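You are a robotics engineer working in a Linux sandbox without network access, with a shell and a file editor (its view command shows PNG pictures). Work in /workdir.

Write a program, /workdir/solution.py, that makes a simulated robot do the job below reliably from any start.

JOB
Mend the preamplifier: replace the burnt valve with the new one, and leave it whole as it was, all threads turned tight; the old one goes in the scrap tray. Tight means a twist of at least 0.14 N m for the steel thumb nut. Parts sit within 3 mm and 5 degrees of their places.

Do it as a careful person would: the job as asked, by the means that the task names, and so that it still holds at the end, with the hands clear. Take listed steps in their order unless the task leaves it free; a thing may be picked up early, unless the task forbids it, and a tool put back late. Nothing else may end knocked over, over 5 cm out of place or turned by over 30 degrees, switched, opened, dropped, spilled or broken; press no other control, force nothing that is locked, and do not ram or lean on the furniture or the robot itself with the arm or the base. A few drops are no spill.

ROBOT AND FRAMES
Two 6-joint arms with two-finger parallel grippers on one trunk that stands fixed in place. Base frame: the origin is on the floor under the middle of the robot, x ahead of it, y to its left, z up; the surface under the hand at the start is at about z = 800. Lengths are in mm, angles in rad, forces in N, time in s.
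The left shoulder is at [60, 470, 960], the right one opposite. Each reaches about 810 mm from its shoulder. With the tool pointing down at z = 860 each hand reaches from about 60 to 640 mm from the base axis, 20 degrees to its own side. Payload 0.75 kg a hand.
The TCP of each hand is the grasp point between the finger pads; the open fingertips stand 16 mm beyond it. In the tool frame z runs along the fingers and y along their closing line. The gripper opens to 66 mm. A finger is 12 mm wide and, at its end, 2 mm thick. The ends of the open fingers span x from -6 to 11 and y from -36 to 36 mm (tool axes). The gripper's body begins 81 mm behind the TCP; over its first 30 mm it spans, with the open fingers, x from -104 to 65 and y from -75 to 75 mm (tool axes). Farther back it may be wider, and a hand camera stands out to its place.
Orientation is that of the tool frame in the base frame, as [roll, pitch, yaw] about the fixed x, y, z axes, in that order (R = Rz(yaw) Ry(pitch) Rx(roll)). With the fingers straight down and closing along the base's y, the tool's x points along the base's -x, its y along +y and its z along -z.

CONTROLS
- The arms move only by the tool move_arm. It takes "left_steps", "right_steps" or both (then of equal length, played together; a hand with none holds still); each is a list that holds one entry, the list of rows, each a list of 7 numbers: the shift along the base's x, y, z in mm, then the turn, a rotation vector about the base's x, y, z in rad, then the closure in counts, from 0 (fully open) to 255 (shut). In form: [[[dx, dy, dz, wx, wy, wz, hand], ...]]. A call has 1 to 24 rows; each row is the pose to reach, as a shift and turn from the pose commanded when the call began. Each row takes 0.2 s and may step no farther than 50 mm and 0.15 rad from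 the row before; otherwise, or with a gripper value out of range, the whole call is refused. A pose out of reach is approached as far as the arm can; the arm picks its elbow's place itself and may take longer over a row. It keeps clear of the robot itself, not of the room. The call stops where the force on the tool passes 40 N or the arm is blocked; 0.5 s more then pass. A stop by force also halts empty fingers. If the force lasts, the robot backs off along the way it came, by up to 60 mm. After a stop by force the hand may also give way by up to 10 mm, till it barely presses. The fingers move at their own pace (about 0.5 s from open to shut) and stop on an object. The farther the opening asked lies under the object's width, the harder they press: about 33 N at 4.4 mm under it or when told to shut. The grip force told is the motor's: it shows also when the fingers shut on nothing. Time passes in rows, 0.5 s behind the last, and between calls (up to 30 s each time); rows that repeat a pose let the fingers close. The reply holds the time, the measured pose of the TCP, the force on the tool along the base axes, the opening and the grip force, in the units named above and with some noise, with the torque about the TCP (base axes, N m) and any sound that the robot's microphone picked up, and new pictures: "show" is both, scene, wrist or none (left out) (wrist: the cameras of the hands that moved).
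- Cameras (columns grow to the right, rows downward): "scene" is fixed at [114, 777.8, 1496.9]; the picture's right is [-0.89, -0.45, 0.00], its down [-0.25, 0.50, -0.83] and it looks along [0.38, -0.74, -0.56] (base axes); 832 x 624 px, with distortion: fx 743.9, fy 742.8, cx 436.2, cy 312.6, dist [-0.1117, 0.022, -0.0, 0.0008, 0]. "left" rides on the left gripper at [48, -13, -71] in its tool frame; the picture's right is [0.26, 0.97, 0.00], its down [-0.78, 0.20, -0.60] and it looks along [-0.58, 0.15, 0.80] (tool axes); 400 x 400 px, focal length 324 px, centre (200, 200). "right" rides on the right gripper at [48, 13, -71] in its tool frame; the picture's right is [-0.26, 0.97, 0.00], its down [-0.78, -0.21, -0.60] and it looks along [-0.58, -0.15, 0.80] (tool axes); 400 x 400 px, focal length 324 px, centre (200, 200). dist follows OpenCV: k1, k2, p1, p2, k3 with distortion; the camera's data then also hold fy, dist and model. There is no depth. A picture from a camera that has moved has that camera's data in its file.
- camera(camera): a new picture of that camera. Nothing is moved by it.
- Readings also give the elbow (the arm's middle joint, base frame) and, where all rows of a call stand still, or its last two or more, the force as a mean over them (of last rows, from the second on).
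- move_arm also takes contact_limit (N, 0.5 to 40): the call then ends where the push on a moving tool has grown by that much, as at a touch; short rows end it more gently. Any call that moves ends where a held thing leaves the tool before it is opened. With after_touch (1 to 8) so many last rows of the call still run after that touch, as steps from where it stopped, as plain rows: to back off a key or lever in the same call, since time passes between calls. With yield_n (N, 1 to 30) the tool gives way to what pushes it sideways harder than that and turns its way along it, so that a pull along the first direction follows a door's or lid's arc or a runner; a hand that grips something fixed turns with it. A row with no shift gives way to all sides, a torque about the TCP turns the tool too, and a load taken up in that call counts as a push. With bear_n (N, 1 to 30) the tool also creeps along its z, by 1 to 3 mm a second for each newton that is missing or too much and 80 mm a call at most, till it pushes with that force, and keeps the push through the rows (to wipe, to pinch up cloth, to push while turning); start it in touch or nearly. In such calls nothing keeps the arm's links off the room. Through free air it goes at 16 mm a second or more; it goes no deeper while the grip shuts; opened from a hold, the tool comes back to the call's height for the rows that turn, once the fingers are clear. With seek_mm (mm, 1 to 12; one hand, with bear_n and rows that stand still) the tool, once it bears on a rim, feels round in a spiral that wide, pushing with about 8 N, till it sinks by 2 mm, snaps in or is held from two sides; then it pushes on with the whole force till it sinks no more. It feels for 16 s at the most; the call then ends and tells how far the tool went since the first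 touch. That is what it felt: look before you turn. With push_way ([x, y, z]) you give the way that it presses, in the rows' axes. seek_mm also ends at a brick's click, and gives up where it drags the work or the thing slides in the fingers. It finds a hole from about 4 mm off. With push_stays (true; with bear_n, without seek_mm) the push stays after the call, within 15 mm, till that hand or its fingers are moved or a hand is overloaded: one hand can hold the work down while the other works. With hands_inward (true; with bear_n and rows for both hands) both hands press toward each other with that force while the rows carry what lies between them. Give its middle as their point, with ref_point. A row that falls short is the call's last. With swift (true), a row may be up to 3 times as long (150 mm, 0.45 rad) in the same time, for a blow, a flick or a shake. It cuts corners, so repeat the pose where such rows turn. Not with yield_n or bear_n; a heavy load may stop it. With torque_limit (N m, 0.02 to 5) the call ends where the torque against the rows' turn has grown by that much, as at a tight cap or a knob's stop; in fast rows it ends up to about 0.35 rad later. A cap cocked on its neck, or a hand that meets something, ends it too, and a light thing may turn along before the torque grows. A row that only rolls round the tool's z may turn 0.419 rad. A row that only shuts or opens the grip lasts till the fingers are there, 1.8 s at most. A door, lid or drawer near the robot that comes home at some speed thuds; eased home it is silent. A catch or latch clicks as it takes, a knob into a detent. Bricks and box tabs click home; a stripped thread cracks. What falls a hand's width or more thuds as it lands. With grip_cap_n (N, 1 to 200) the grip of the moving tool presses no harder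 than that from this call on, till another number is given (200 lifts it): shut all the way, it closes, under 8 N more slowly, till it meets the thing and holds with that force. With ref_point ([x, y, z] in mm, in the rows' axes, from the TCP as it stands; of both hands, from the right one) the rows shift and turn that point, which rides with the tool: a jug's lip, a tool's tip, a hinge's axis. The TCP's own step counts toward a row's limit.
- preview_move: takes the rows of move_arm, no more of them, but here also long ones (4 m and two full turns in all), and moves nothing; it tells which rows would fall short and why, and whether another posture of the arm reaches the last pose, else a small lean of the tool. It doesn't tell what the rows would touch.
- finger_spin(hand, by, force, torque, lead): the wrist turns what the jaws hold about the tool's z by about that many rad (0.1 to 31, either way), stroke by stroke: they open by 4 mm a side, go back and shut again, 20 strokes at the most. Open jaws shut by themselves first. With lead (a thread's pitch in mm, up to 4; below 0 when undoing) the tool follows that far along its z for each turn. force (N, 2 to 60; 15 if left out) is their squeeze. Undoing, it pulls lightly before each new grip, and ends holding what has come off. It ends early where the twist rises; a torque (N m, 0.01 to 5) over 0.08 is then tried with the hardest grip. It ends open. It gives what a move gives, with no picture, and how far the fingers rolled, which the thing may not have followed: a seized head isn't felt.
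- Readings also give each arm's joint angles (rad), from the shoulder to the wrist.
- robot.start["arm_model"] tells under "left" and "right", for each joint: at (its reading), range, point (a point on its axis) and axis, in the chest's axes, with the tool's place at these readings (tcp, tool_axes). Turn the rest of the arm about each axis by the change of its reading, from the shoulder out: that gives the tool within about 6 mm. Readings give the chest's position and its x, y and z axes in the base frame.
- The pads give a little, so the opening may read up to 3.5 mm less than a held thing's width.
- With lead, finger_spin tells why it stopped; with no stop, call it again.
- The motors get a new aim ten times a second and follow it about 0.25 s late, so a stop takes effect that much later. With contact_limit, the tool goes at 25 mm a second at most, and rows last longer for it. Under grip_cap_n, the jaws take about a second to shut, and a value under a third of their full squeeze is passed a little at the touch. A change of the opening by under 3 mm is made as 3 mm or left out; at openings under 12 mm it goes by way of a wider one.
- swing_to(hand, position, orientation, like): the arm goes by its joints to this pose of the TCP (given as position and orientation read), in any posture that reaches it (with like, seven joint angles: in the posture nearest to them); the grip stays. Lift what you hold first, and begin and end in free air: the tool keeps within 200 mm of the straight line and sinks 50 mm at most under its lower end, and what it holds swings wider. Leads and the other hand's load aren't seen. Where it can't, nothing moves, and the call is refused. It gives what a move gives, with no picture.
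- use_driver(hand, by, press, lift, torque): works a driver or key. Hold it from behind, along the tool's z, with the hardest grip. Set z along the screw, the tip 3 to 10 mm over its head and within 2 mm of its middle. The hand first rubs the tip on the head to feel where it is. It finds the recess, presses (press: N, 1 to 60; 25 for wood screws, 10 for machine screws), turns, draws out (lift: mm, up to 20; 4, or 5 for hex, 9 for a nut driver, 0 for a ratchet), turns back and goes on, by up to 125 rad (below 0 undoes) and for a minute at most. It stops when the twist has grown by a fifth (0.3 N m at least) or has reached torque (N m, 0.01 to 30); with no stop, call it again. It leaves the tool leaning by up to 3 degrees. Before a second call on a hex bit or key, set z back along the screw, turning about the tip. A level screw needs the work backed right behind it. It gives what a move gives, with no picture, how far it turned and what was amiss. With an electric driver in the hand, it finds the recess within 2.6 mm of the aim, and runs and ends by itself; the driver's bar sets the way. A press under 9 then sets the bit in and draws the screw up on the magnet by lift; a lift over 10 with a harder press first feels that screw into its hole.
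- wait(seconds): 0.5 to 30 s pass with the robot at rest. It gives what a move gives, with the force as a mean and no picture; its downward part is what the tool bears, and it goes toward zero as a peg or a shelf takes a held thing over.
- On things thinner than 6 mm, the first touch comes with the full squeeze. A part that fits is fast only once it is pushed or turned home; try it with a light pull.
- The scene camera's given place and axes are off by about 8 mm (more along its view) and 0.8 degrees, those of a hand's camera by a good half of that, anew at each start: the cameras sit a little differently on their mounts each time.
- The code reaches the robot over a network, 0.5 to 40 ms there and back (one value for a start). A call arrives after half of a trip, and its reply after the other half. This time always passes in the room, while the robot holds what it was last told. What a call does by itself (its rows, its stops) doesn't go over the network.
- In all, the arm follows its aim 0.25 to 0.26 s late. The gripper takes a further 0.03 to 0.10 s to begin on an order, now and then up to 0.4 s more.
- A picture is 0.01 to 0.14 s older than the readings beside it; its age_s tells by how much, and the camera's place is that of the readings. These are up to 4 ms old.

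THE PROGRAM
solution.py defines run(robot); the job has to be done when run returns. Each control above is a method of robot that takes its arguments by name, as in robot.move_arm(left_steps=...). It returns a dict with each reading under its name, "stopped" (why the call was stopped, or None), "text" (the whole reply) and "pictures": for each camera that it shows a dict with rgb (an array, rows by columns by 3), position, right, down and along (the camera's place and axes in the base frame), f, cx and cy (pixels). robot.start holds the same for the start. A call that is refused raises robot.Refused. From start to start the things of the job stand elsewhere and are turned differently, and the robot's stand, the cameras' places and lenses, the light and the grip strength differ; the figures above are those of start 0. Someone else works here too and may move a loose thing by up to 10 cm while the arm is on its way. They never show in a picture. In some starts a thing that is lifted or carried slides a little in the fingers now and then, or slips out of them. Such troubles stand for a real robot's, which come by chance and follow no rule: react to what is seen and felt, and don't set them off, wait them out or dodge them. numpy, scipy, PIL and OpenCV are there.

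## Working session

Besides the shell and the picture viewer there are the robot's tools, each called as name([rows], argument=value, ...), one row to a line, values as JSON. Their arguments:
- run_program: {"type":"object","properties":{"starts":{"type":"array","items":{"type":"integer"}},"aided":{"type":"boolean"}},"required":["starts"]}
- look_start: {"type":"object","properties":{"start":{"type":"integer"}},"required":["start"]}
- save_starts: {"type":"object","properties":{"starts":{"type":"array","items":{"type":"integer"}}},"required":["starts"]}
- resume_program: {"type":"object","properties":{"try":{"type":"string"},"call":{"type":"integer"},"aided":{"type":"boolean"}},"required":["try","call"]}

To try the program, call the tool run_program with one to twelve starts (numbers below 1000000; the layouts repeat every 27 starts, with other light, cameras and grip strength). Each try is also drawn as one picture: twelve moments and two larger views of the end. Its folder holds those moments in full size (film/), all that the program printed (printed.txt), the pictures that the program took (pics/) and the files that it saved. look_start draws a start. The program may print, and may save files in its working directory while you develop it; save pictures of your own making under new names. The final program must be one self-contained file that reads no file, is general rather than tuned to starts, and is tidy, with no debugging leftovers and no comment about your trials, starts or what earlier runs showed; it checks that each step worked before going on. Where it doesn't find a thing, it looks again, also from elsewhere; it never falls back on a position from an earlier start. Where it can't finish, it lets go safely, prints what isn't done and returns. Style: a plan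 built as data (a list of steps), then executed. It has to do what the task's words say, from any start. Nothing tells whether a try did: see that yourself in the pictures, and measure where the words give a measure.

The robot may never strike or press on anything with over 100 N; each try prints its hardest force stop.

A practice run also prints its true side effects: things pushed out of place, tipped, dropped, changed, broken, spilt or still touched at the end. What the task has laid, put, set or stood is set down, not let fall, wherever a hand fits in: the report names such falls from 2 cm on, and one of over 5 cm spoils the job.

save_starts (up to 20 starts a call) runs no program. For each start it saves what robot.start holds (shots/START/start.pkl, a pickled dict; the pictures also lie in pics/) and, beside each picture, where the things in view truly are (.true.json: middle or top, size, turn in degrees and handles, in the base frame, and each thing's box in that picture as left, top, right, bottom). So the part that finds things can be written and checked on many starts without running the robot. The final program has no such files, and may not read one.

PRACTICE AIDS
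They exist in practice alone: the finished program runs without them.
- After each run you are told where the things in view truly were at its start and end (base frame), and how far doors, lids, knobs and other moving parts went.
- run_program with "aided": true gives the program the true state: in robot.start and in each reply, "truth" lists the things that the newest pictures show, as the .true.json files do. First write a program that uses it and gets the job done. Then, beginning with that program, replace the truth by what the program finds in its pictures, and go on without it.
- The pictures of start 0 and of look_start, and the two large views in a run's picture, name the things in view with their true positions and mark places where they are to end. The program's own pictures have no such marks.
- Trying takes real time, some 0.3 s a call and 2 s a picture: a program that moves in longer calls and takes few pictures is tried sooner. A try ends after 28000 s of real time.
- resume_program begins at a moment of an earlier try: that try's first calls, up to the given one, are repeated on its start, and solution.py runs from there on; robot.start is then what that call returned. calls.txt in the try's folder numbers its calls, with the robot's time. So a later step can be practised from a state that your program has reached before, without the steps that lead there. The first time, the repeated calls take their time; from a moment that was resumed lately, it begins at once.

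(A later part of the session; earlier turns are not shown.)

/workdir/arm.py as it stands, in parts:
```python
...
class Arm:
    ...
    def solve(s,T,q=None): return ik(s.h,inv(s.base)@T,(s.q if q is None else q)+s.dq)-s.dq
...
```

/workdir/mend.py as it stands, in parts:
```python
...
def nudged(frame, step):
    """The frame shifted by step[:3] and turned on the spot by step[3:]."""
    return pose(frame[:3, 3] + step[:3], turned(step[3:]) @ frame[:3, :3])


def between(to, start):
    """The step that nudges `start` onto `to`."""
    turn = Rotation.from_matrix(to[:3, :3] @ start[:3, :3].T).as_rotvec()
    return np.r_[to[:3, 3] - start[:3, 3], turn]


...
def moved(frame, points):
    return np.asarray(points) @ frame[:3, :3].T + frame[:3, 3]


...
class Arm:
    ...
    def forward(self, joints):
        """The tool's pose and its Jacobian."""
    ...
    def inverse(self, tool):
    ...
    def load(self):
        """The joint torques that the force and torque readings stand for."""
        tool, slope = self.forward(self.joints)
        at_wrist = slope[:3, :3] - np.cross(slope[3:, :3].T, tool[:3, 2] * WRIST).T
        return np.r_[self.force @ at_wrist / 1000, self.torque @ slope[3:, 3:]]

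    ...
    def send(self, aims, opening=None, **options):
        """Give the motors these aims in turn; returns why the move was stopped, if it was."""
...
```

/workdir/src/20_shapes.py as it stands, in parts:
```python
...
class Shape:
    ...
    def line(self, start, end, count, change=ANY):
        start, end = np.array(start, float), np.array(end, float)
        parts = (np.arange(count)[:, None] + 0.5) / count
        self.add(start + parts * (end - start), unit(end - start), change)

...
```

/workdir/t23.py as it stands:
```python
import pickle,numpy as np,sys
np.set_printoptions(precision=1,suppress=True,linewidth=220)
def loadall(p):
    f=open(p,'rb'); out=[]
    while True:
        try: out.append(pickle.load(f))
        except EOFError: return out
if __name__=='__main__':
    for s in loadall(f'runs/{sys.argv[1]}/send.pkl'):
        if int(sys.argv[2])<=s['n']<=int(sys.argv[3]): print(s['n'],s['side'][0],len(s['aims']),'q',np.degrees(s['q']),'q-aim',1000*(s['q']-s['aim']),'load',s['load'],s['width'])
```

```bash
cd /workdir; cat solution.py; ls runs; cat t24.py
```

```text
import sys; sys.path.insert(0,'/workdir')
from mend import *
def run(robot):
    np.set_printoptions(precision=0,suppress=True,linewidth=220,formatter={'float':lambda x:f'{x:4.0f}'})
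    f=open('trace.txt','w'); a=Arm(robot,'left'); b=Arm(robot,'right'); b.go(upright(300,-440,1130)@DOWNWARD)
    def show(tag,q0):
        sag,_=a.sag_and_play(a.joints); print(tag,'dq',1000*(a.joints-q0),'lag',1000*(a.joints-a.aim-sag),'felt',1000*COMPLIANCE*a.load(),file=f,flush=True)
    def step(tag,aims):
        q0=a.joints; a.move(aims); show(tag,q0)
    a.go(upright(250,20,1100)@DOWNWARD); a.go(upright(250,-75,900,-1.2)@DOWNWARD); show('at',a.joints); print(np.degrees(a.joints),norm(moved(a.told,(0,0,-WRIST))-a.shoulder),file=f)
    for k in range(3): step('zero',[a.aim]*3)
    for k in range(8): step('in.3',[a.inverse(pose((-.1,.3,0))@a.forward(a.aim)[0])]*2)
    for k in range(8): step('out.3',[a.inverse(pose((.1,-.3,0))@a.forward(a.aim)[0])]*2)
    e=np.eye(6)
    for s in(-1,1,-1,1): step(f'j2 {s}',[a.aim+s*e[1]*.026*p for p in(.5,1,1)])
    for k in range(4): step('wig',[a.aim+e[5]*p for p in(.1,-.1,.1,-.1,0,0)])
    for s in(-1,1): 
        step(f'j123 {s}',[a.aim+s*np.array([.002,.006,.006,0,0,0])])
        for k in range(2): step('wig',[a.aim+e[5]*p for p in(.1,-.1,.1,-.1,0,0)])
    for j in(0,3,4):
        for s in(1,1,1,1,1,-1,-1,-1,-1,-1): step(f'j{j+1} {s}',[a.aim+s*e[j]*(.0015 if j==0 else .003)])
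    r=robot.move_arm(left_steps=[[[0,-40,0,0,0,0,0],[0,-80,0,0,0,0,0]]]); print([l for l in r['text'].split('\n') if not l.startswith(('left_','right_','chest'))],r['stopped'],r['left_position'],file=f)
    r=robot.move_arm(left_steps=[[[0,20,0,0,0,0,0]]]); print([l for l in r['text'].split('\n') if not l.startswith(('left_','right_','chest'))],r['stopped'],r['left_position'],file=f)
003_start0
004_start19
005_start19
005_start5
005_start8
006_start19
007_start19
008_start19
009_start19
010_start19
011_start19
012_start19
013_start19
014_start19
015_start19
016_start19
017_start19
018_start19
019_start19
020_start19
021_start19
022_start0
022_start18
022_start19
022_start6
023_start24
from t23 import *
import mend as M
S=[s for s in loadall(f'runs/{sys.argv[1]}/send.pkl') if int(sys.argv[2])<=s['n']<=int(sys.argv[3])]
np.set_printoptions(precision=0,suppress=True,linewidth=220,formatter={'float':lambda x:f'{x:4.0f}'})
for s in S:
    sag,play=M.Arm.sag_and_play(s['q'])
    print(s['n'],len(s['aims']),'daim',1000*(s['aims'][-1]-s['aim0']),'dq',1000*(s['q']-s['q0']),'lag',1000*(s['q']-s['aim']-sag),'felt',1000*M.COMPLIANCE*s['load'])
```

View /workdir/start0/pics/000_scene.png

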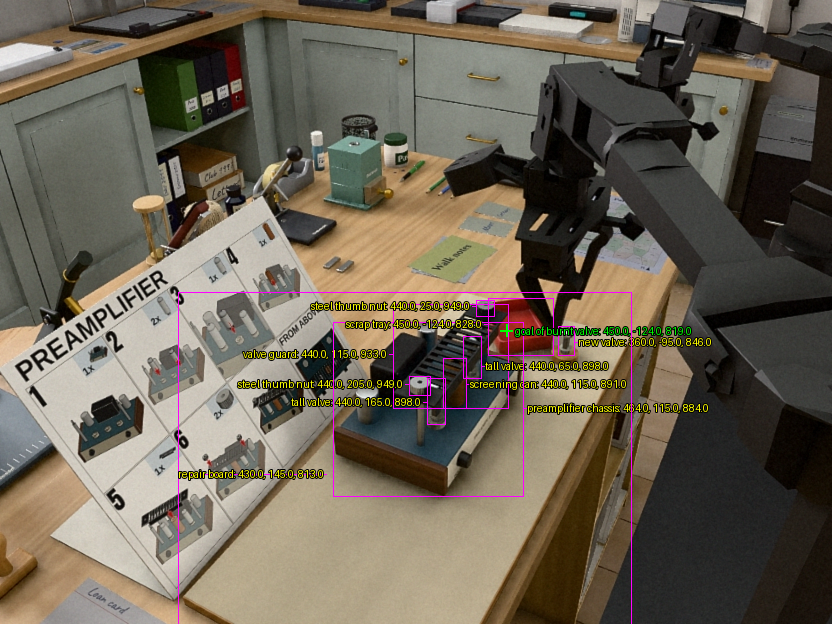

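```bash
cd /workdir; cat runs/023_start24/trace.txt | cut -c1-150; tail -75 runs/022_start19/trace.txt | cut -c1-200
```

```text
at dq [   0    0    0    0    0    0] lag [   2   -2  -13   -2   12    7] felt [  -0  -11   -1   -1    3    3]
[  71   55   33   -0   93    2] 595.3399801459119
zero dq [  -1   -0    1    2   -5   -2] lag [   1   -3  -12   -0    7    5] felt [   2   -5   -2   -1    4    1]
zero dq [   0    0   -0    0   -0    0] lag [   1   -2  -12   -0    7    5] felt [  -1   -7   -3   -1    4    4]
zero dq [  -0    0    0    0   -0    0] lag [   1   -2  -12   -0    7    5] felt [  -2   -8   -4   -2    3    1]
in.3 dq [  -0    0    0    0   -0    0] lag [   1    1  -18   -0   10    5] felt [   1   -8   -4   -1    3    4]
in.3 dq [   0   -0    9    0   -7   -2] lag [   1    3  -13   -0    5    3] felt [  -1   -0   -5   -2    3    5]
in.3 dq [   0   -1    2    0   -1    0] lag [   1    5  -17   -0    6    3] felt [   3    1   -3   -1    3   -0]
in.3 dq [  -0    0    0   -0    0   -0] lag [   1    8  -22   -0    8    3] felt [  -3   -0   -4   -3    3    5]
in.3 dq [   0   -1    7    0   -2    0] lag [   1   10  -20    0    9    3] felt [   1    5   -3   -2    4    5]
in.3 dq [  -0   -1   14    0   -9   -0] lag [   1   11  -11    0    2    3] felt [  -0    7   -4   -1    3    1]
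in.3 dq [  -0    2   -4   -0    3   -0] lag [   1   15  -19    0    7    3] felt [   0    4    6   -2   -4    3]
in.3 dq [  -0   -2    3    0   -1   -1] lag [   1   16  -21    0    8    3] felt [   1    9   -2   -1    3    1]
out.3 dq [  -0   -0    0   -0    0   -0] lag [   1   13  -16    0    6    3] felt [   3    7   -3   -1    2    3]
out.3 dq [  -0   -0    5    0   -5    0] lag [   1   11   -6    0   -1    3] felt [   4    9   -3   -1    3    3]
out.3 dq [   0   -0    1    0    0    0] lag [   1    8    0    0   -3    3] felt [   0   10   -2   -0    3   -1]
out.3 dq [  -0    1   -3   -0    2   -0] lag [   1    6    3    0   -4    3] felt [  -0    5    5   -1   -4    2]
out.3 dq [  -0    1  -16    0   11   -0] lag [   1    4   -8    1    4    2] felt [  -0   -1    6   -1   -4   -1]
out.3 dq [   0    0   -1    0    1    0] lag [   1    2   -4    1    2    3] felt [  -2   -3    4   -1   -3    1]
out.3 dq [   0    3  -18   -1    7    1] lag [   1    2  -17   -0    6    3] felt [   1   -6    5   -1   -4    1]
out.3 dq [   0    0   -1    0    1    0] lag [   1   -1  -12   -0    5    3] felt [  -0   -9    3   -2   -4    0]
j2 -1 dq [  -0   -1   -0   -2    1   -1] lag [   1   24  -13   -2    5    2] felt [   0   16    4   -2   -1    2]
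j2 1 dq [   0    2   -6   -1    5    0] lag [   1    1  -18   -4   11    3] felt [  -1   -8    1    2   -1   -1]
j2 -1 dq [  -0    1   -7    2   -0   -0] lag [   1   27  -25   -2   10    3] felt [  -1   11    8   -1   -3    0]
j2 1 dq [  -0   -1    1   -2   -5   -0] lag [   1    0  -24   -4    6    3] felt [  -0   -6   -2    3    0   -1]
wig dq [  -0    2    2    4    2   -7] lag [   1    2  -22   -0    8   -4] felt [   1   -6   -4   -1    4   -6]
wig dq [   0    0    2   -3   -4    4] lag [   1    3  -20   -4    3   -1] felt [   0   -8   -3    1    1   -0]
wig dq [   0   -1   13    0   -5   -1] lag [   1    2   -8   -4   -1   -2] felt [  -0   -0   -4    1    3   -0]
wig dq [  -0   -0    9    2   -6   -4] lag [   1    1    1   -2   -7   -5] felt [  -1    4   -3   -2    4   -2]
j123 -1 dq [  -1    2  -16    0   12    1] lag [   2   10   -9   -2    5   -4] felt [   2    1    5   -2   -4    0]
wig dq [  -0   -3   10    1  -11   -1] lag [   1    7    1   -0   -6   -5] felt [  -2   12   -2    1    3   -3]
wig dq [   0    1   -3   -2    2   -2] lag [   2    7   -2   -2   -4   -7] felt [  -2    6    3   -1    1   -2]
j123 1 dq [   2   -2    7   -2   -6   10] lag [   2   -0   -1   -4  -10    3] felt [  -1    5   -2    2    2   -3]
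wig dq [   0    1   -6    3   11   -8] lag [   2    1   -7   -2    1   -5] felt [   1    1   -2   -1    4   -5]
wig dq [   0    1   -2   -0    5   -0] lag [   2    2   -9   -2    6   -5] felt [  -1   -4    5   -2   -4   -3]
j1 1 dq [  -0   -1    2    0   -1    1] lag [   0    1   -8   -2    4   -4] felt [  -0   -0    2   -2   -1   -3]
j1 1 dq [  -0    0    0    0    0    2] lag [  -1    1   -8   -2    4   -2] felt [   0   -6   -2   -1    2   -0]
j1 1 dq [   0   -0   -0   -0   -1    0] lag [  -3    1   -8   -2    4   -2] felt [  -3   -4    2   -2   -2    0]
j1 1 dq [   1    1   -2   -0   -0    1] lag [  -4    2   -9   -2    4   -0] felt [   0   -6    3   -2   -4   -2]
j1 1 dq [   3   -2    7    2   -5    0] lag [  -2   -0   -2   -0   -1    0] felt [   2   -1   -5   -2    3   -0]
j1 -1 dq [   0    2   -0    0   -0   -3] lag [  -1    2   -3   -0   -1   -3] felt [   4   -3    4   -2   -3    1]
j1 -1 dq [   0   -1    1   -3   -0   -1] lag [   1    1   -1   -3   -2   -4] felt [  -1    1    4    2   -3   -5]
j1 -1 dq [   0   -0   -0   -1   -0    0] lag [   3    1   -1   -4   -2   -4] felt [   1    1    2    2   -2   -5]
j1 -1 dq [   0    0    0    0    0    0] lag [   4    1   -1   -4   -2   -4] felt [   3   -2    1    2   -2   -1]
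j1 -1 dq [  -2   -0    1    1   -1    2] lag [   4    1   -1   -2   -3   -1] felt [   1    1   -4   -2    4   -3]
j4 1 dq [  -1    1   -2    2    1    0] lag [   2    2   -3   -4   -2   -1] felt [   3   -5    2   -1   -2    0]
j4 1 dq [  -0   -1    1   -0   -1   -0] lag [   2    1   -1   -7   -3   -1] felt [  -1    0   -2   -1    1   -0]
j4 1 dq [   0    0   -0    0    0    3] lag [   3    1   -1   -9   -2    2] felt [   1    1    1   -2   -0    2]
j4 1 dq [  -0    0   -1   11    1   -0] lag [   2    2   -3   -2   -1    2] felt [   1   -5    1   -2   -1    2]
j4 1 dq [   0    0   -1    0    1    0] lag [   2    2   -4   -5   -1    2] felt [   2   -6    3   -2   -3   -0]
j4 -1 dq [  -0   -0   -0   -0   -0   -0] lag [   2    2   -4   -2   -1    1] felt [  -1   -2    5   -2   -3    2]
j4 -1 dq [  -0    1   -9   -4    6   -0] lag [   2    3  -13   -3    5    1] felt [  -1   -6    4    2   -3    4]
j4 -1 dq [  -0   -1    2   -2   -1   -0] lag [   2    2  -12   -1    3    1] felt [   1   -0   -1    2    2   -2]
j4 -1 dq [   1    0    0   -2    0    0] lag [   3    2  -11   -0    4    1] felt [   1   -1   -2    2    2   -2]
j4 -1 dq [  -0   -0    0   -2    0   -0] lag [   2    2  -11    1    4    1] felt [  -0   -2   -4    2    3    3]
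j5 1 dq [  -0    0    0    0   -0    0] lag [   2    2  -11    1    1    1] felt [   1   -0   -3    2    4   -0]
j5 1 dq [  -0    1   -1   -1    9   -0] lag [   2    3  -12   -0    7    1] felt [  -0   -4    5    2   -3   -2]
j5 1 dq [  -0   -0    0   -0    0   -0] lag [   2    3  -12   -0    4    1] felt [  -1    3    2    2    0   -0]
j5 1 dq [  -0   -2   11    0   -6   -0] lag [   2    1   -1   -0   -5    1] felt [   1    7   -3    2    4   -3]
j5 1 dq [   1    1    6   -2    1    0] lag [   2    2    5   -2   -8    1] felt [  -2    6    6    1   -3    2]
j5 -1 dq [  -0    1  -13   -1    8    1] lag [   2    3   -8   -3    4    2] felt [  -0   -3    5    1   -3    5]
j5 -1 dq [   0    0   -1    0    1    0] lag [   2    3   -9   -3    7    2] felt [   2   -2    6    1   -3    1]
j5 -1 dq [  -0   -1    2    1   -8   -0] lag [   2    2   -8   -3    3    2] felt [   0   -2   -2   -2    4    2]
j5 -1 dq [   0    2  -17    0    7    0] lag [   2    4  -25   -2   13    2] felt [   1  -12    1   -2   -3    2]
j5 -1 dq [   0    1   -1    0    0    0] lag [   2    5  -27   -2   16    2] felt [   1  -10    1   -2   -2    3]
['time_s: 74.7', 'left hand out of reach, approached as far as the arm can: row 1 (row 1: the arm is stretched; short by 28.0 mm and 0.0 rad)', "left 
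['time_s: 75.5', "left joints allow a turn about the tool's z of: [2.967, -2.967]"] None [247.8, -70.8, 887.0]
 241   377   shut burnt valve left pinch [ -0.2  -0.6 895.4] yaw -60 tilt 0 [-2.8  2.3  0.2] 19.1  
 241   377   take burnt valve left pinch [ -0.2  -0.6 895.4] yaw -60 tilt 0 [-2.8  2.3  0.2] 19.1  [([388.0, 166.0, 889.0], -90.0, 0)]
 242   378   pull 8 [ -0.3  -0.6 896.1] [ -5.3   3.4 -12.1] 19.1
 243   379   pull 10 [ -0.2  -0.5 897.5] [-1.9  1.2 -9.3] 19.1
 244   380   pull 12 [ -0.2  -0.5 897.5] [ -5.1   5.4 -13.1] 19.1
 245   381   pull 14 [ -0.   -0.7 898. ] [ -1.2   0.9 -13.8] 19.1
 246   382    ! heard: pop
 246   382   pull 16 [  3.9  -4.3 909.7] [ 1.  -1.5 -4.8] 19.1
 246   382   unplug burnt valve left pinch [  3.9  -4.3 909.7] yaw -60 tilt 2 [ 1.  -1.5 -4.8] 19.1  
 247   383   lift burnt valve left pinch [  4.2  -5.  917.4] yaw -60 tilt 2 [-0.2 -1.9 -7.4] 19.1  
 249   389   thing 0.27 42 [0.2 0.  0.4 0.  0.  0. ]
 251   391   trim [-0.4  0.9 -1.7  0.4  0.3 -0.1] -> [ 0.6 -0.6 -1.3  0.2  0.1  0.1] 1
 255   395   release burnt valve left pinch [ -98.9 -113.4  885. ] yaw -60 tilt 0 [ 0.2  0.2 -7.6] 34.0  
 256   395   thing 0.81 79 [-0.7 -0.1  0.1  0.  -0.   0. ]
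 256   395   set_down burnt valve left pinch [ -99.6 -112.2  884.9] yaw -60 tilt 0 [ 0.2  0.2 -7.6] 34.0  [([289.0, 55.0, 841.0], -90.0, 0)]
 261   413   sight right 0.65 328 [ 1.2 -1.1  0.1 -0.1  0.   0. ] at [ -95.5 -107.8  923.5]
 261   413   thing 0.61 80 [ 0.4 -0.7  0.1 -0.  -0.   0. ]
 263   414   thing 0.56 80 [-0.   0.2  0.2 -0.  -0.   0. ]
 265   416   trim [ 2.9 -1.  -3.6 -0.4 -0.1 -0.2] -> [-2.1 -0.9 -2.9 -0.7  0.2  0.2] 2
 271   423   trim [-1.6 -0.6 -4.2 -0.7  0.2 -0. ] -> [-0.1 -2.  -6.1 -1.3  0.3 -0.1] 5
 273   425   shut burnt valve right pinch [-100.1 -110.2  848.6] yaw 90 tilt 1 [ -9.1 -19.8   0.4] 18.8  
 273   425   take burnt valve right pinch [-100.1 -110.2  848.6] yaw 90 tilt 1 [ -9.1 -19.8   0.4] 18.8  [([289.0, 55.0, 841.0], -90.0, 0)]
 274   426   lift burnt valve right pinch [ -99.4 -108.6  867.4] yaw 90 tilt 1 [-0.2 -2.2 -4.5] 18.8  
 277   433   sight right 0.68 119 [ 0.7  0.1  0.3  0.  -0.1 -0. ] at [  -5.9 -232.3 1061. ]
 277   433   tray True (array([  50. , -221.8,  815. ]), 90) [([440.0, -55.0, 828.0], 90.0, 0)]
 282   443   release burnt valve right pinch [  50.7 -220.4  882.7] yaw 44 tilt 40 [ 1.4  1.  -8. ] 34.0  
 284   448   tray True (array([  49.8, -221.6,  815. ]), 90) [([440.0, -55.0, 828.0], 90.0, 0)]
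 284   448 STEP 6 put_on new valve
 289   463   thing 0.54 79 [ 1.8 -1.  -0.  -0.   0.  -0. ]
 291   465   thing 0.51 79 [ 0.4  0.3 -0.2 -0.   0.  -0. ]
 293   467   trim [-1.5  2.7 -8.3  0.5  0.4  0.1] -> [-1.3  2.2 -2.9  0.6  0.4  0. ] 2
 299   474   trim [-0.5  1.1 -2.7  0.4  0.3 -0.3] -> [-0.  -1.   0.   0.1  0.1  0. ] 5
 301   476   shut new valve left pinch [ -78.  -211.6  856.7] yaw -60 tilt 0 [-3.7  5.3 -0.2] 19.1  
 301   476   take new valve left pinch [ -78.  -211.6  856.7] yaw -60 tilt 0 [-3.7  5.3 -0.2] 19.1  [([310.0, -45.0, 846.0], 90.0, 0)]
 302   477   lift new valve left pinch [ -77.  -212.3  876. ] yaw -60 tilt 0 [-2.   4.6 -5.7] 19.1  
 305   484   sight left 0.79 98 [-0.7 -0.  -0.1 -0.   0.   0. ] at [  1.5  -1.5 930.3]
 305   484   thing 0.44 46 [ 0.6 -0.   0.8 -0.  -0.1 -0. ]
 307   485   sight left 0.71 86 [ 0.1  0.2  0.1 -0.  -0.   0.1] at [  1.8  -1.4 915.5]
 307   485   thing 0.51 46 [ 0.5 -0.   0.8  0.   0.2 -0. ]
 311   489   trim [ 0.1  1.7 -2.4  0.2 -0.   0.2] -> [ 2.   0.3  0.3  0.1 -0.3  0.2] 4
 312   490   lower_onto_seat new valve left pinch [  2.1  -0.7 904.1] yaw -60 tilt 0 [ 4.7 -4.1 14.4] 19.1 5.3 [([390.0, 166.0, 897.0], 90.0, 1)]
 313   491   pull -8 [  2.1  -0.6 904.2] [-0.6 -0.2 12.3] 19.1
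 314   492   pull -10 [  2.1  -0.7 904.1] [ 5.6 -4.4 17. ] 19.1
 315   493   pull -12 [  2.1  -0.5 904.1] [-4.5  4.8 14.8] 19.1
 316   494   pull -14 [  2.2  -0.6 904. ] [ 2.8 -1.7 21.4] 19.1
 317   495   pull -16 [  2.2  -0.7 904. ] [ 5.  -3.2 25.1] 19.1
 318   496   pull -18 [  2.2  -0.7 903.9] [ 5.2 -2.8 29.5] 19.1
 319   497   pull -20 [  2.1  -0.7 903.9] [ 3.2 -3.3 28.9] 19.1
 320   498   pull -22 [  2.   -0.6 903.8] [ 1.1  0.8 30.7] 19.1
 321   499   pull -24 [  1.9  -0.6 903.7] [-3.4  3.3 30.5] 19.1
 322   500   pull -26 [  1.9  -0.6 903.6] [-1.4 -0.2 33.7] 19.1
 323   501   pull -28 [  1.9  -0.5 903.4] [ 5.1 -3.4 37.7] 19.1
 324   502   pull -30 [  2.   -0.6 902.7] [ 2.9 -1.2 38.5] 19.1
 325   502   pull -32 [  1.3  -0.1 899.5] [ 0.4  0.8 35.8] 19.1
 326   503   pull -34 [  0.9   0.4 896.3] [-1.4  0.6 36.5] 19.1
 327   504   pull -36 [  1.    0.9 894.7] [-0.4  0.4 36.1] 19.1
 328   505   pull 0 [  0.5  -0.1 897.2] [-1.   1.6 -5.2] 19.1
 328   505 MISHAP the new valve does not snap in
 328   505 Traceback (most recent call last):
  File "/workdir/devrun.py", line 102, in run
    if not job.attempt(*M.PLAN[i]):
           ~~~~~~~~~~~^^^^^^^^^^^^
  File "/workdir/mend.py", line 1288, in attempt
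    getattr(self, action)(self.things[name])
    ~~~~~~~~~~~~~~~~~~~~~^^^^^^^^^^^^^^^^^^^
  File "/workdir/mend.py", line 1274, in put_on
    self.plug_in(arm, part)
    ~~~~~~~~~~~~^^^^^^^^^^^
  File "/workdir/devrun.py", line 36, in g
    pre=after(None,a,k,True); r=f(*a,**k); after(r,a,k,False,pre); return r
                                ~^^^^^^^^
  File "/workdir/mend.py", line 1186, in plug_in
    raise Mishap(f"the {thing.name} does not snap in")
mend.Mishap: the new valve does not snap in
```

```bash
cd /workdir; python3 t24.py 022_start19 304 313; echo; python3 t24.py 022_start19 292 300; echo;  python3 t24.py 022_start19 262 272; grep trim runs/022_start*/trace.txt | cut -c1-140
```

```text
304 28 daim [-373 -516  810    6 -253 -374] dq [-373 -551  814    4 -264 -373] lag [   0  -10   -5   -2   -3    2] felt [  -1   -8   -7    2    3    6]
306 3 daim [   3   16   23   -5  -39    3] dq [   3   24   14   -6  -32    4] lag [  -2   -6   -7   -1    2    1] felt [   1   -9   -6    2    3    3]
308 3 daim [   1  -22  -11    5    4   -4] dq [   2    5   -6    2    3    1] lag [  -1   17    4   -4   -2    7] felt [   0   13    9   -2   -4   -9]
309 3 daim [  -4   -4   -5    1    6   -5] dq [  -1   -1   -5    4    5   -3] lag [   2   20    4   -1   -2    8] felt [  -0   16    9   -3   -3   -4]
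310 3 daim [   0   -2    0   -6    2   -2] dq [  -2   -4   -2   -1    4  -11] lag [  -0   18    2    4   -1   -1] felt [  -1   15   10    3   -4    2]
311 3 daim [   3   23   11   -1   -6    9] dq [   1    1    3   -6   -7   13] lag [  -3   -4   -6   -1   -2    3] felt [  -1   -7   -1    2   -1    4]
312 3 daim [   1   14   17    6  -25   -3] dq [   0    2   14    2  -22    0] lag [  -3  -16   -9   -6    1    6] felt [  -0  -29  -25   -4    6   -3]
313 2 daim [   0    3    3   -0    0    0] dq [  -0   -1    1   -0   -1   -1] lag [  -3  -20  -11   -6   -1    5] felt [   1  -29  -18   -5   -1   -7]

292 3 daim [   0  -35  -12   -2    2   -4] dq [   1   -0  -31   -6   14    0] lag [   1   18    6   -0   -4    2] felt [  -0   18   -0   -2    3   -1]
293 3 daim [   0   29   13    6    3   -1] dq [  -0    5    5    5   10   -1] lag [   0   -7   -2   -1    4    2] felt [   0   -9    4   -3   -3    4]
294 4 daim [   0   22   80   -5 -101    0] dq [  -1   18   75    1  -98   -6] lag [  -0  -10   -7    5    6   -4] felt [  -1  -12   -8   -1    4    5]
295 3 daim [   2  -26  -16   -2   -1    6] dq [   0   -1   -3   -6   -7    9] lag [  -2   14    6    0   -1    0] felt [  -1   15    5   -2    2   -5]
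296 3 daim [   1   -2   -1    6    9   -4] dq [   1   -2   -4    5   10   -5] lag [  -2   14    2   -1   -0   -1] felt [  -1   11    8    1   -3   -1]
297 3 daim [   0   27   10   -5   -3    3] dq [  -0    8   -2    0    0    2] lag [  -2   -6  -10    4    4   -2] felt [   3   -8    2    1   -3   -1]
298 3 daim [   0  -21  -14   -2    9    0] dq [   1   -0   -0   -6    2    3] lag [  -1   15    5   -0   -3    1] felt [  -2   17    3    2   -1    1]
299 3 daim [  -4   -3   -3    6    2   -3] dq [  -1   -0   -8    6    3   -2] lag [   2   18   -0   -1   -2    2] felt [   2   15   -0   -2    1    0]
300 2 daim [   0   18   -0    0    0    0] dq [   0   -1    0    0    4    0] lag [   2   -1    0   -0    3    2] felt [   3    2    4    0    1   -0]

262 4 daim [   7    9  113   -6  -97    4] dq [   5    8  105   -6  -92    5] lag [  -4   -7  -11   -1    5   -1] felt [   0  -12   -7   -0    3   -2]
264 3 daim [   4  -22  -16    6   12    0] dq [   9   -2    8    0   -3    4] lag [  -1   14    9   -6   -9    2] felt [  -1   17   -2   -2    2    3]
265 3 daim [  -7   -5   -5    3    4   -4] dq [  -2   -1   -4    2    9   -5] lag [   4   18   10   -7   -4    1] felt [   2   22   10   -2   -3    1]
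266 4 daim [  -1   43  100   -3 -111    3] dq [  -1   22   72   -0  -93    4] lag [   5   -3  -18   -4   14    2] felt [  -0  -11   -5   -0    2   -2]
267 3 daim [  -2  -22  -16    1    7   -4] dq [  -5    0   -4    2   -1   -6] lag [   1   18   -4   -3    5   -1] felt [  -0   14    8   -2   -3   -3]
268 3 daim [   5   -4  -11    0   10    3] dq [   0   -0  -19    1   14   -0] lag [  -4   22  -11   -1    9   -4] felt [   2   10    6   -3   -3   -3]
269 3 daim [   2   29    6   -5    0    2] dq [   3    9   -3   -5    5    4] lag [  -3    2  -21   -1   14   -2] felt [  -3   -7    6    2   -3   -2]
270 3 daim [  -4  -14    2    4    7   -5] dq [  -0    0   -0    0    3    0] lag [   1   16  -23   -5   10    3] felt [   0    6   -1   -1   -3   -2]
271 3 daim [  -1   -3    2    3   -1   -2] dq [  -1   -0   16   -0  -10   -0] lag [   2   19   -8   -9    0    5] felt [   1   16   -1   -2    2   -1]
272 2 daim [   0   19   -8    0    0    0] dq [   0   -1   -4    5    3   -1] lag [   2   -1   -4   -3    4    4] felt [   0   -3    4   -3    0    0]
runs/022_start0/trace.txt:  39    76   trim [ 1.3 -1.2  1.8  0.  -0.2 -0.3] -> [-0.7  0.7 -1.5  0.1  0.4 -0.2] 2
runs/022_start0/trace.txt:  45    82   trim [ 0.2  0.6 -0.9  0.1  0.3 -0. ] -> [ 0.2 -0.3  0.8  0.  -0.   0.2] 5
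runs/022_start0/trace.txt: 112   188   trim [ 0.3 -0.2 -0.7 -0.1  0.1 -0.1] -> [ 0.3 -0.2 -0.7 -0.1  0.1 -0.1] 0
runs/022_start0/trace.txt: 122   200   trim [ 0.3 -0.5 -1.1 -0.1 -0.  -0.5] -> [ 0.3 -0.5 -1.1 -0.1 -0.  -0.5] 0
runs/022_start0/trace.txt: 128   207   trim [-1.  -0.7 -2.3  0.3  0.2 -0.6] -> [ 1.  -0.1 -0.8 -0.1 -0.1 -0.1] 5
runs/022_start18/trace.txt:  38    75   trim [ 0.8 -2.  -1.   0.1 -0.1 -0.1] -> [ 0.5 -0.1 -1.1  0.2  0.1  0.3] 2
runs/022_start18/trace.txt:  44    82   trim [-0.3 -0.  -1.9  0.1  0.1 -0. ] -> [-0.7  0.3 -0.2  0.1  0.1  0. ] 5
runs/022_start18/trace.txt: 100   180   trim [ 0.8 -0.8 -0.5  0.1 -0.1 -0.2] -> [ 0.4 -0.2 -1.   0.1 -0.1  0.1] 2
runs/022_start18/trace.txt: 114   204   trim [ 0.5 -0.5 -3.7 -0.5  0.4 -0.3] -> [ 0.1 -0.2  1.3 -0.1 -0.1 -0.1] 2
runs/022_start18/trace.txt: 120   211   trim [-0.6  0.1 -1.8 -0.3  0.3  0. ] -> [-1.3  0.9 -0.4  0.1  0.4 -0.1] 5
runs/022_start18/trace.txt: 181   313   trim [ 0.8  3.4  2.2  0.5 -0.2  0.3] -> [-0.3 -1.8 -1.  -0.6  0.3 -0.1] 2
runs/022_start18/trace.txt: 195   340   trim [ 0.6 -1.4 -4.5  0.4  0.1  0.3] -> [-0.3  0.5 -0.4  0.4  0.1 -0.2] 1
runs/022_start18/trace.txt: 199   345   trim [-0.3  0.5 -3.5  0.5  0.2  0.2] -> [ 0.1 -0.4  0.7 -0.1 -0.1 -0.1] 3
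runs/022_start18/trace.txt: 206   357   trim [-0.8  0.  -1.1  0.3  0.1 -0.2] -> [-0.8  0.  -1.1  0.3  0.1 -0.2] 0
runs/022_start18/trace.txt: 216   370   trim [-0.6 -0.7 -4.4  0.4  0.5 -0.1] -> [-0.2  0.4  0.5  0.2  0.1 -0.1] 1
runs/022_start18/trace.txt: 222   377   trim [ 0.   0.4 -1.8  0.1  0.1 -0.1] -> [ 0.  -0.3 -3.   0.   0.1  0.1] 5
runs/022_start18/trace.txt: 230   390   trim [ 0.1 -0.1  0.7 -0.   0.1 -0.2] -> [ 0.1 -0.1  0.7 -0.   0.1 -0.2] 0
runs/022_start18/trace.txt: 242   405   trim [ 0.5 -0.4 -4.3  0.2  0.2 -0.1] -> [ 0.1  0.  -4.2  0.3  0.1 -0.1] 2
runs/022_start18/trace.txt: 247   411   trim [-0.7  0.  -3.7  0.3  0.4 -0. ] -> [-0.3  0.3 -0.2  0.3  0.3 -0. ] 4
runs/022_start18/trace.txt: 256   422   trim [-1.  -0.5  1.5  0.  -0.1 -0.3] -> [-0.6 -0.2 -0.5  0.1 -0.   0. ] 1
runs/022_start18/trace.txt: 268   446   trim [-0.6 -0.3 -1.2 -0.   0.3 -0.1] -> [-0.6 -0.3 -1.2 -0.   0.3 -0.1] 0
runs/022_start18/trace.txt: 270   448   trim [ 0.6 -0.3 -1.5  0.   0.2 -0.1] -> [ 0.2  0.4  0.  -0.1 -0.   0. ] 1
runs/022_start18/trace.txt: 296   480   trim [102.9  -4.8 100.1 -13.   38.8 -33.2] -> [ 20.   51.4 104.3   0.6  28.7  -9.7] 2
runs/022_start18/trace.txt: 302   492   trim [ 69.6  52.  186.9  -6.3  44.7 -24.8] -> [ 129.1 -351.1  229.7  -94.3    6.4  -43.8] 5
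runs/022_start19/trace.txt:  37    74   trim [-0.5  1.  -1.2  0.2  0.3  0.1] -> [-0.5  1.  -1.2  0.2  0.3  0.1] 0
runs/022_start19/trace.txt:  41    79   trim [ 0.1 -0.7 -1.6  0.   0.1 -0. ] -> [-0.1  0.2  0.8  0.1  0.   0.2] 3
runs/022_start19/trace.txt: 100   177   trim [ 0.7  0.3  0.2  0.   0.1 -0.1] -> [ 0.7  0.3  0.2  0.   0.1 -0.1] 0
runs/022_start19/trace.txt: 110   189   trim [ 0.4  0.2 -1.8  0.1 -0.1 -0.2] -> [ 0.4  0.2 -1.8  0.1 -0.1 -0.2] 0
runs/022_start19/trace.txt: 116   196   trim [ 0.4  0.7 -2.3  0.2  0.1 -0.2] -> [-0.8 -0.4 -0.3  0.1  0.2 -0. ] 5
runs/022_start19/trace.txt: 177   293   trim [ 1.7 -1.1  1.2 -0.2 -0.5 -0. ] -> [ 1.6 -0.9  1.2  0.  -0.6  0. ] 2
runs/022_start19/trace.txt: 189   308   trim [-0.2  2.2 -0.4 -0.1 -0.2 -0.2] -> [-0.3 -0.2 -2.6  0.2  0.1  0.2] 2
runs/022_start19/trace.txt: 195   314   trim [-0.3  0.2 -1.3  0.1  0.2  0. ] -> [ 0.9  0.6  0.5  0.2 -0.1  0. ] 5
runs/022_start19/trace.txt: 203   327   trim [-0.1 -1.5 -0.5  0.   0.2 -0.1] -> [ 0.  -0.3 -0.5  0.1  0.2 -0.1] 1
runs/022_start19/trace.txt: 213   339   trim [ 0.1  1.1 -1.1 -0.1 -0.   0.2] -> [ 0.1  1.1 -1.1 -0.1 -0.   0.2] 0
runs/022_start19/trace.txt: 216   343   trim [-0.1  0.7 -2.5  0.5  0.2  0.1] -> [ 0.3 -0.1 -0.8  0.3  0.2  0. ] 2
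runs/022_start19/trace.txt: 225   358   trim [-1.1 -0.6  0.1 -0.2 -0.2  0. ] -> [ 0.2  0.5 -1.6  0.1 -0.2  0.1] 1
runs/022_start19/trace.txt: 237   373   trim [-1.   1.1 -2.1 -0.  -0.  -0.1] -> [-0.6 -1.7  0.2 -0.2  0.   0.1] 2
runs/022_start19/trace.txt: 239   376   trim [-0.1 -0.8 -1.8  0.1 -0.2  0.2] -> [ 0.2 -0.3 -0.7  0.1  0.   0.1] 1
runs/022_start19/trace.txt: 251   391   trim [-0.4  0.9 -1.7  0.4  0.3 -0.1] -> [ 0.6 -0.6 -1.3  0.2  0.1  0.1] 1
runs/022_start19/trace.txt: 265   416   trim [ 2.9 -1.  -3.6 -0.4 -0.1 -0.2] -> [-2.1 -0.9 -2.9 -0.7  0.2  0.2] 2
runs/022_start19/trace.txt: 271   423   trim [-1.6 -0.6 -4.2 -0.7  0.2 -0. ] -> [-0.1 -2.  -6.1 -1.3  0.3 -0.1] 5
runs/022_start19/trace.txt: 293   467   trim [-1.5  2.7 -8.3  0.5  0.4  0.1] -> [-1.3  2.2 -2.9  0.6  0.4  0. ] 2
runs/022_start19/trace.txt: 299   474   trim [-0.5  1.1 -2.7  0.4  0.3 -0.3] -> [-0.  -1.   0.   0.1  0.1  0. ] 5
runs/022_start19/trace.txt: 311   489   trim [ 0.1  1.7 -2.4  0.2 -0.   0.2] -> [ 2.   0.3  0.3  0.1 -0.3  0.2] 4
runs/022_start6/trace.txt:  38    74   trim [-0.9 -0.5 -3.   0.2  0.2  0. ] -> [ 0.9 -0.3 -0.7  0.2  0.4 -0. ] 1
runs/022_start6/trace.txt:  41    77   trim [ 0.5  0.6 -1.8  0.2  0.1  0.1] -> [ 0.4 -0.1 -0.1  0.1  0.  -0.1] 2
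runs/022_start6/trace.txt: 105   183   trim [ 1.3  0.8 -0.2  0.1 -0.3  0.4] -> [ 1.  -0.9 -0.6  0.1 -0.  -0. ] 2
runs/022_start6/trace.txt: 118   206   trim [ 0.4  1.2 -3.3 -0.3  0.5 -0.4] -> [ 0.6 -0.9 -1.  -0.5  0.2 -0.1] 1
runs/022_start6/trace.txt: 124   213   trim [-0.1 -0.2 -2.4 -0.3  0.1  0.1] -> [-0.5 -0.1 -1.3 -0.3  0.4 -0.1] 5
runs/022_start6/trace.txt: 191   317   trim [ 1.5 -0.8 -2.2 -0.1 -0.4  0. ] -> [-0.6 -0.2 -1.1  0.   0.   0.1] 2
runs/022_start6/trace.txt: 206   345   trim [-1.7  1.3 -3.   0.3 -0.2 -0.2] -> [ 0.7 -0.7  0.2 -0.3  0.1  0. ] 2
runs/022_start6/trace.txt: 212   352   trim [ 0.4  1.  -1.1  0.1 -0.1  0.1] -> [ 1.7 -0.1  0.6 -0.4 -0.2  0.1] 5
runs/022_start6/trace.txt: 219   363   trim [-0.4 -0.5 -0.3  0.1  0.3  0.3] -> [-0.4 -0.5 -0.3  0.1  0.3  0.3] 0
runs/022_start6/trace.txt: 230   377   trim [-1.8  1.  -2.2  0.1  0.1 -0.4] -> [ 0.5  0.3 -1.9 -0.2  0.2 -0. ] 2
runs/022_start6/trace.txt: 234   382   trim [ 0.8  1.  -2.4  0.1  0.   0. ] -> [ 0.4  0.2  0.3  0.2 -0.1  0.1] 3
runs/022_start6/trace.txt: 242   395   trim [ 0.1 -0.4 -0.7  0.1  0.  -0.1] -> [ 0.1 -0.4 -0.7  0.1  0.  -0.1] 0
runs/022_start6/trace.txt: 254   410   trim [-1.1  1.2 -1.6  0.2  0.1 -0.1] -> [ 0.2  0.3 -1.8  0.2  0.  -0.1] 2
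runs/022_start6/trace.txt: 260   417   trim [-0.7 -0.6 -2.2  0.1  0.2  0.1] -> [ 0.7 -0.1  1.1  0.2  0.  -0.2] 5
runs/022_start6/trace.txt: 271   431   trim [-0.4  0.1 -2.   0.5  0.2 -0.1] -> [-0.4  0.1 -2.   0.5  0.2 -0.1] 0
runs/022_start6/trace.txt: 285   457   trim [-0.2  1.4 -2.  -0.2 -0.1 -0.1] -> [-0.1 -0.6 -1.  -0.1  0.  -0. ] 2
runs/022_start6/trace.txt: 290   462   trim [-0.1 -0.2 -1.8 -0.  -0.   0.2] -> [-0.2 -0.1 -0.5  0.1 -0.  -0.3] 4
```

```bash
cd /workdir; cat t23.py | head -30; cat > t25.py <<'E'
from t23 import loadall
import sys,numpy as np,mend as M
np.set_printoptions(precision=1,suppress=True,linewidth=220)
class A(M.Arm):
    def __init__(s,side): s.sign=1 if side=='left' else -1; s.shoulder=np.array([60,470*s.sign,960.])
segs=[]
for run in sys.argv[1:]:
    S=loadall(f'runs/{run}/send.pkl')
    for side in('left','right'):
        a=A(side); C=None; seg=[]
        for s in S:
            if s['side']!=side: continue
            if run=='022_start18' and s['n']>275: break
            if C is None: C=a.forward(s['aim0'])[0]
            C=M.nudged(C,M.between(a.forward(s['aims'][-1])[0],a.forward(s['aim0'])[0]))
            if s['stop']: segs.append((run,a,seg)); seg=[]; C=None; continue
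            seg.append((C,s))
        segs.append((run,a,seg))
import pickle
X=[];Y=[];G=[];D=[];Q=[];L=[];DQ=[]
segs=[g for g in segs if len(g[2])>10]
for k,(run,a,seg) in enumerate(segs):
    for C,s in seg:
        q=s['q']; aim=a.inverse(C); aim[5]=(aim[5]-q[5]+np.pi)%(2*np.pi)-np.pi+q[5]
        d=M.norm(M.moved(C,(0,0,-M.WRIST))-a.shoulder)
        X.append(np.linalg.inv(a.forward(aim)[1])); Y.append(q-aim); G.append(k); D.append(d); Q.append(q); L.append(s['load']); DQ.append(q-s['q0'])
X,Y,G,D,Q,L,DQ=map(np.array,(X,Y,G,D,Q,L,DQ))
pickle.dump((X,Y,G,D,Q,L,DQ),open('sag.pkl','wb'))
print(len(Y),[(g[0],g[1].sign,len(g[2])) for g in segs])
E
python3 t25.py 021_start19 022_start19 022_start0 022_start6 022_start18
cat > t26.py <<'E'
import pickle,numpy as np,mend as M
np.set_printoptions(precision=2,suppress=True,linewidth=220)
X,Y,G,D,Q,L,DQ=pickle.load(open('sag.pkl','rb'))
ok=(D<570)&(np.abs(Y).max(1)<.08)
X,Y,G,D,Q,L,DQ=[v[ok] for v in(X,Y,G,D,Q,L,DQ)]
n=len(Y); ng=G.max()+1
up=(59.55*np.cos(Q[:,1])+300*np.sin(Q[:,1]))/300; fo=np.sin(Q[:,1]+Q[:,2]); to=np.sin(Q[:,1]+Q[:,2]+Q[:,4])
feats={0:[L[:,0]],1:[L[:,1],up,fo,to],2:[L[:,2],fo,to],3:[L[:,3]],4:[L[:,4],to,np.cos(Q[:,5])],5:[L[:,5]]}
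nf=sum(map(len,feats.values()))
A=np.zeros((n,6,6*ng+nf))
for i in range(n): A[i,:,6*G[i]:6*G[i]+6]=X[i]
c=6*ng
for j,fs in feats.items():
    for f in fs: A[:,j,c]=f; c+=1
W=np.array([1,1,.7,.7,.6,.3]); w=np.ones((n,6))*W
for it in range(5):
    sol=np.linalg.lstsq((A*w[...,None]).reshape(n*6,-1),(Y*w).ravel(),rcond=None)[0]
    R=Y-A@sol; w=W/np.sqrt(1+(R*W/.005)**2)
print(n,'res',1000*np.median(np.abs(R),0)*1.48); c=6*ng
for j,fs in feats.items(): print(j+1,1000*sol[c:c+len(fs)]); c+=len(fs)
print(sol[:6*ng].reshape(-1,6)*[1,1,1,1000,1000,1000])
# cartesian residual
RC=np.array([np.linalg.solve(x,r) for x,r in zip(X,R)]); print('cart',np.median(np.abs(RC),0)*1.48*[1,1,1,1000,1000,1000])
print('lag1 corr',[round(np.corrcoef(R[1:,j],R[:-1,j])[0,1],2) for j in range(6)])
for j in range(6):
    for s in(1,-1):
        m=s*DQ[:,j]>.015; print(j+1,s,m.sum(),'load pct',np.percentile(L[m,j],[15,50,85]))
E
python3 t26.py
```

```text
import pickle,numpy as np,sys
np.set_printoptions(precision=1,suppress=True,linewidth=220)
def loadall(p):
    f=open(p,'rb'); out=[]
    while True:
        try: out.append(pickle.load(f))
        except EOFError: return out
if __name__=='__main__':
    for s in loadall(f'runs/{sys.argv[1]}/send.pkl'):
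        if int(sys.argv[2])<=s['n']<=int(sys.argv[3]): print(s['n'],s['side'][0],len(s['aims']),'q',np.degrees(s['q']),'q-aim',1000*(s['q']-s['aim']),'load',s['load'],s['width'])Traceback (most recent call last):
  File "/workdir/t25.py", line 8, in <module>
    S=loadall(f'runs/{run}/send.pkl')
  File "/workdir/t23.py", line 4, in loadall
    f=open(p,'rb'); out=[]
FileNotFoundError: [Errno 2] No such file or directory: 'runs/021_start19/send.pkl'
Traceback (most recent call last):
  File "/workdir/t26.py", line 3, in <module>
    X,Y,G,D,Q,L,DQ=pickle.load(open('sag.pkl','rb'))
                               ~~~~^^^^^^^^^^^^^^^^
FileNotFoundError: [Errno 2] No such file or directory: 'sag.pkl'
```

```bash
cd /workdir; python3 t25.py 022_start19 022_start0 022_start6 022_start18; python3 t26.py
```

```text
821 [('022_start19', 1, 233), ('022_start19', -1, 29), ('022_start0', 1, 97), ('022_start6', 1, 139), ('022_start6', -1, 105), ('022_start18', 1, 130), ('022_start18', -1, 88)]
657 res [2.49 4.7  4.93 3.54 6.11 4.8 ]
1 [4.12]
2 [ 4.39 12.65  9.93  2.24]
3 [ 3.31  6.18 -1.42]
4 [13.58]
5 [6.52 4.55 4.82]
6 [24.73]
[[ 0.52 -0.31 -2.37  1.78 -1.72  1.96]
 [ 0.7  -0.14 -1.75 -4.67 -1.53 -0.55]
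 [ 0.27  0.49 -2.48  1.54 -2.34 -0.42]
 [ 0.61 -0.84 -1.33  0.21 -3.27  4.93]
 [ 0.59  0.02 -0.15  1.98 -6.14 -5.3 ]
 [ 0.28 -0.32 -1.22  0.77 -3.23 -0.9 ]
 [ 1.06  0.63 -1.6  -0.18 -0.98 -2.83]]
cart [1.15 0.99 1.89 4.   6.08 4.58]
lag1 corr [np.float64(0.44), np.float64(0.28), np.float64(0.37), np.float64(0.33), np.float64(0.3), np.float64(0.02)]
1 1 22 load pct [-0.19 -0.03  0.35]
1 -1 40 load pct [-0.12  0.03  0.31]
2 1 51 load pct [-2.03 -1.65 -0.93]
2 -1 65 load pct [-1.08  1.94  3.27]
3 1 82 load pct [-1.46 -1.23 -0.66]
3 -1 53 load pct [-1.16  1.6   1.94]
4 1 80 load pct [-0.14 -0.09  0.  ]
4 -1 79 load pct [-0.04  0.06  0.16]
5 1 54 load pct [-0.32 -0.28  0.05]
5 -1 95 load pct [0.24 0.29 0.36]
6 1 100 load pct [-0.04 -0.02  0.01]
6 -1 117 load pct [-0.04 -0.01  0.03]
```

```bash
cd /workdir; cat >> t26.py <<'E'
import matplotlib; matplotlib.use('Agg'); import matplotlib.pyplot as plt
f,ax=plt.subplots(6,1,figsize=(10,7),dpi=90)
m=G==0
for j in range(6): ax[j].plot(R[m,j]*1000,'.-',lw=.5); ax[j].plot((Q[m,j]-Q[m,j].mean())*10,lw=.7); ax[j].set_ylim(-20,20); ax[j].grid()
plt.tight_layout(); plt.savefig('v/a.png')
E
python3 t26.py >/dev/null
```

```text
Traceback (most recent call last):
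  File "/workdir/t26.py", line 28, in <module>
    import matplotlib; matplotlib.use('Agg'); import matplotlib.pyplot as plt
    ^^^^^^^^^^^^^^^^^
ModuleNotFoundError: No module named 'matplotlib'
```

View /workdir/v/a.png

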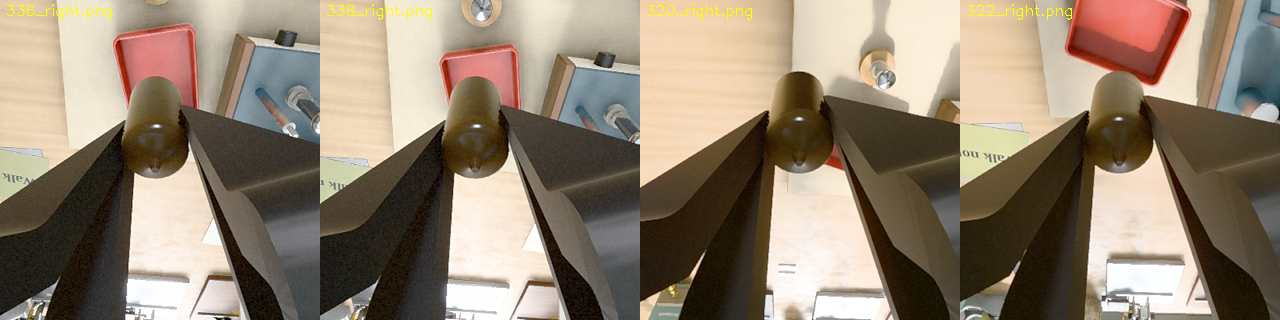

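```bash
cd /workdir; cat > plot.py <<'E'
import cv2,numpy as np
def plot(rows,lim,h=110,w=900,out='v/a.png'):
    im=np.full((h*len(rows),w,3),255,np.uint8)
    for r,series in enumerate(rows):
        L=lim[r] if hasattr(lim,'__len__') else lim
        cv2.line(im,(0,r*h+h//2),(w,r*h+h//2),(200,200,200)); cv2.line(im,(0,r*h),(w,r*h),(0,0,0))
        for y,c in zip(series,[(200,0,0),(0,120,255),(0,160,0),(160,0,160)]):
            p=np.c_[np.linspace(2,w-2,len(y)),r*h+h/2-np.clip(y/L,-1,1)*h/2].astype(np.int32); cv2.polylines(im,[p],False,c,1,cv2.LINE_AA)
    cv2.imwrite(out,im)
E
sed -i '/matplotlib/,$d' t26.py; cat >> t26.py <<'E'
from plot import plot
m=G==0
plot([[R[m,j]*1000,(Q[m,j]-Q[m,j].mean())*15] for j in range(6)],20)
E
python3 t26.py >/dev/null
```

```text
(no output)
```

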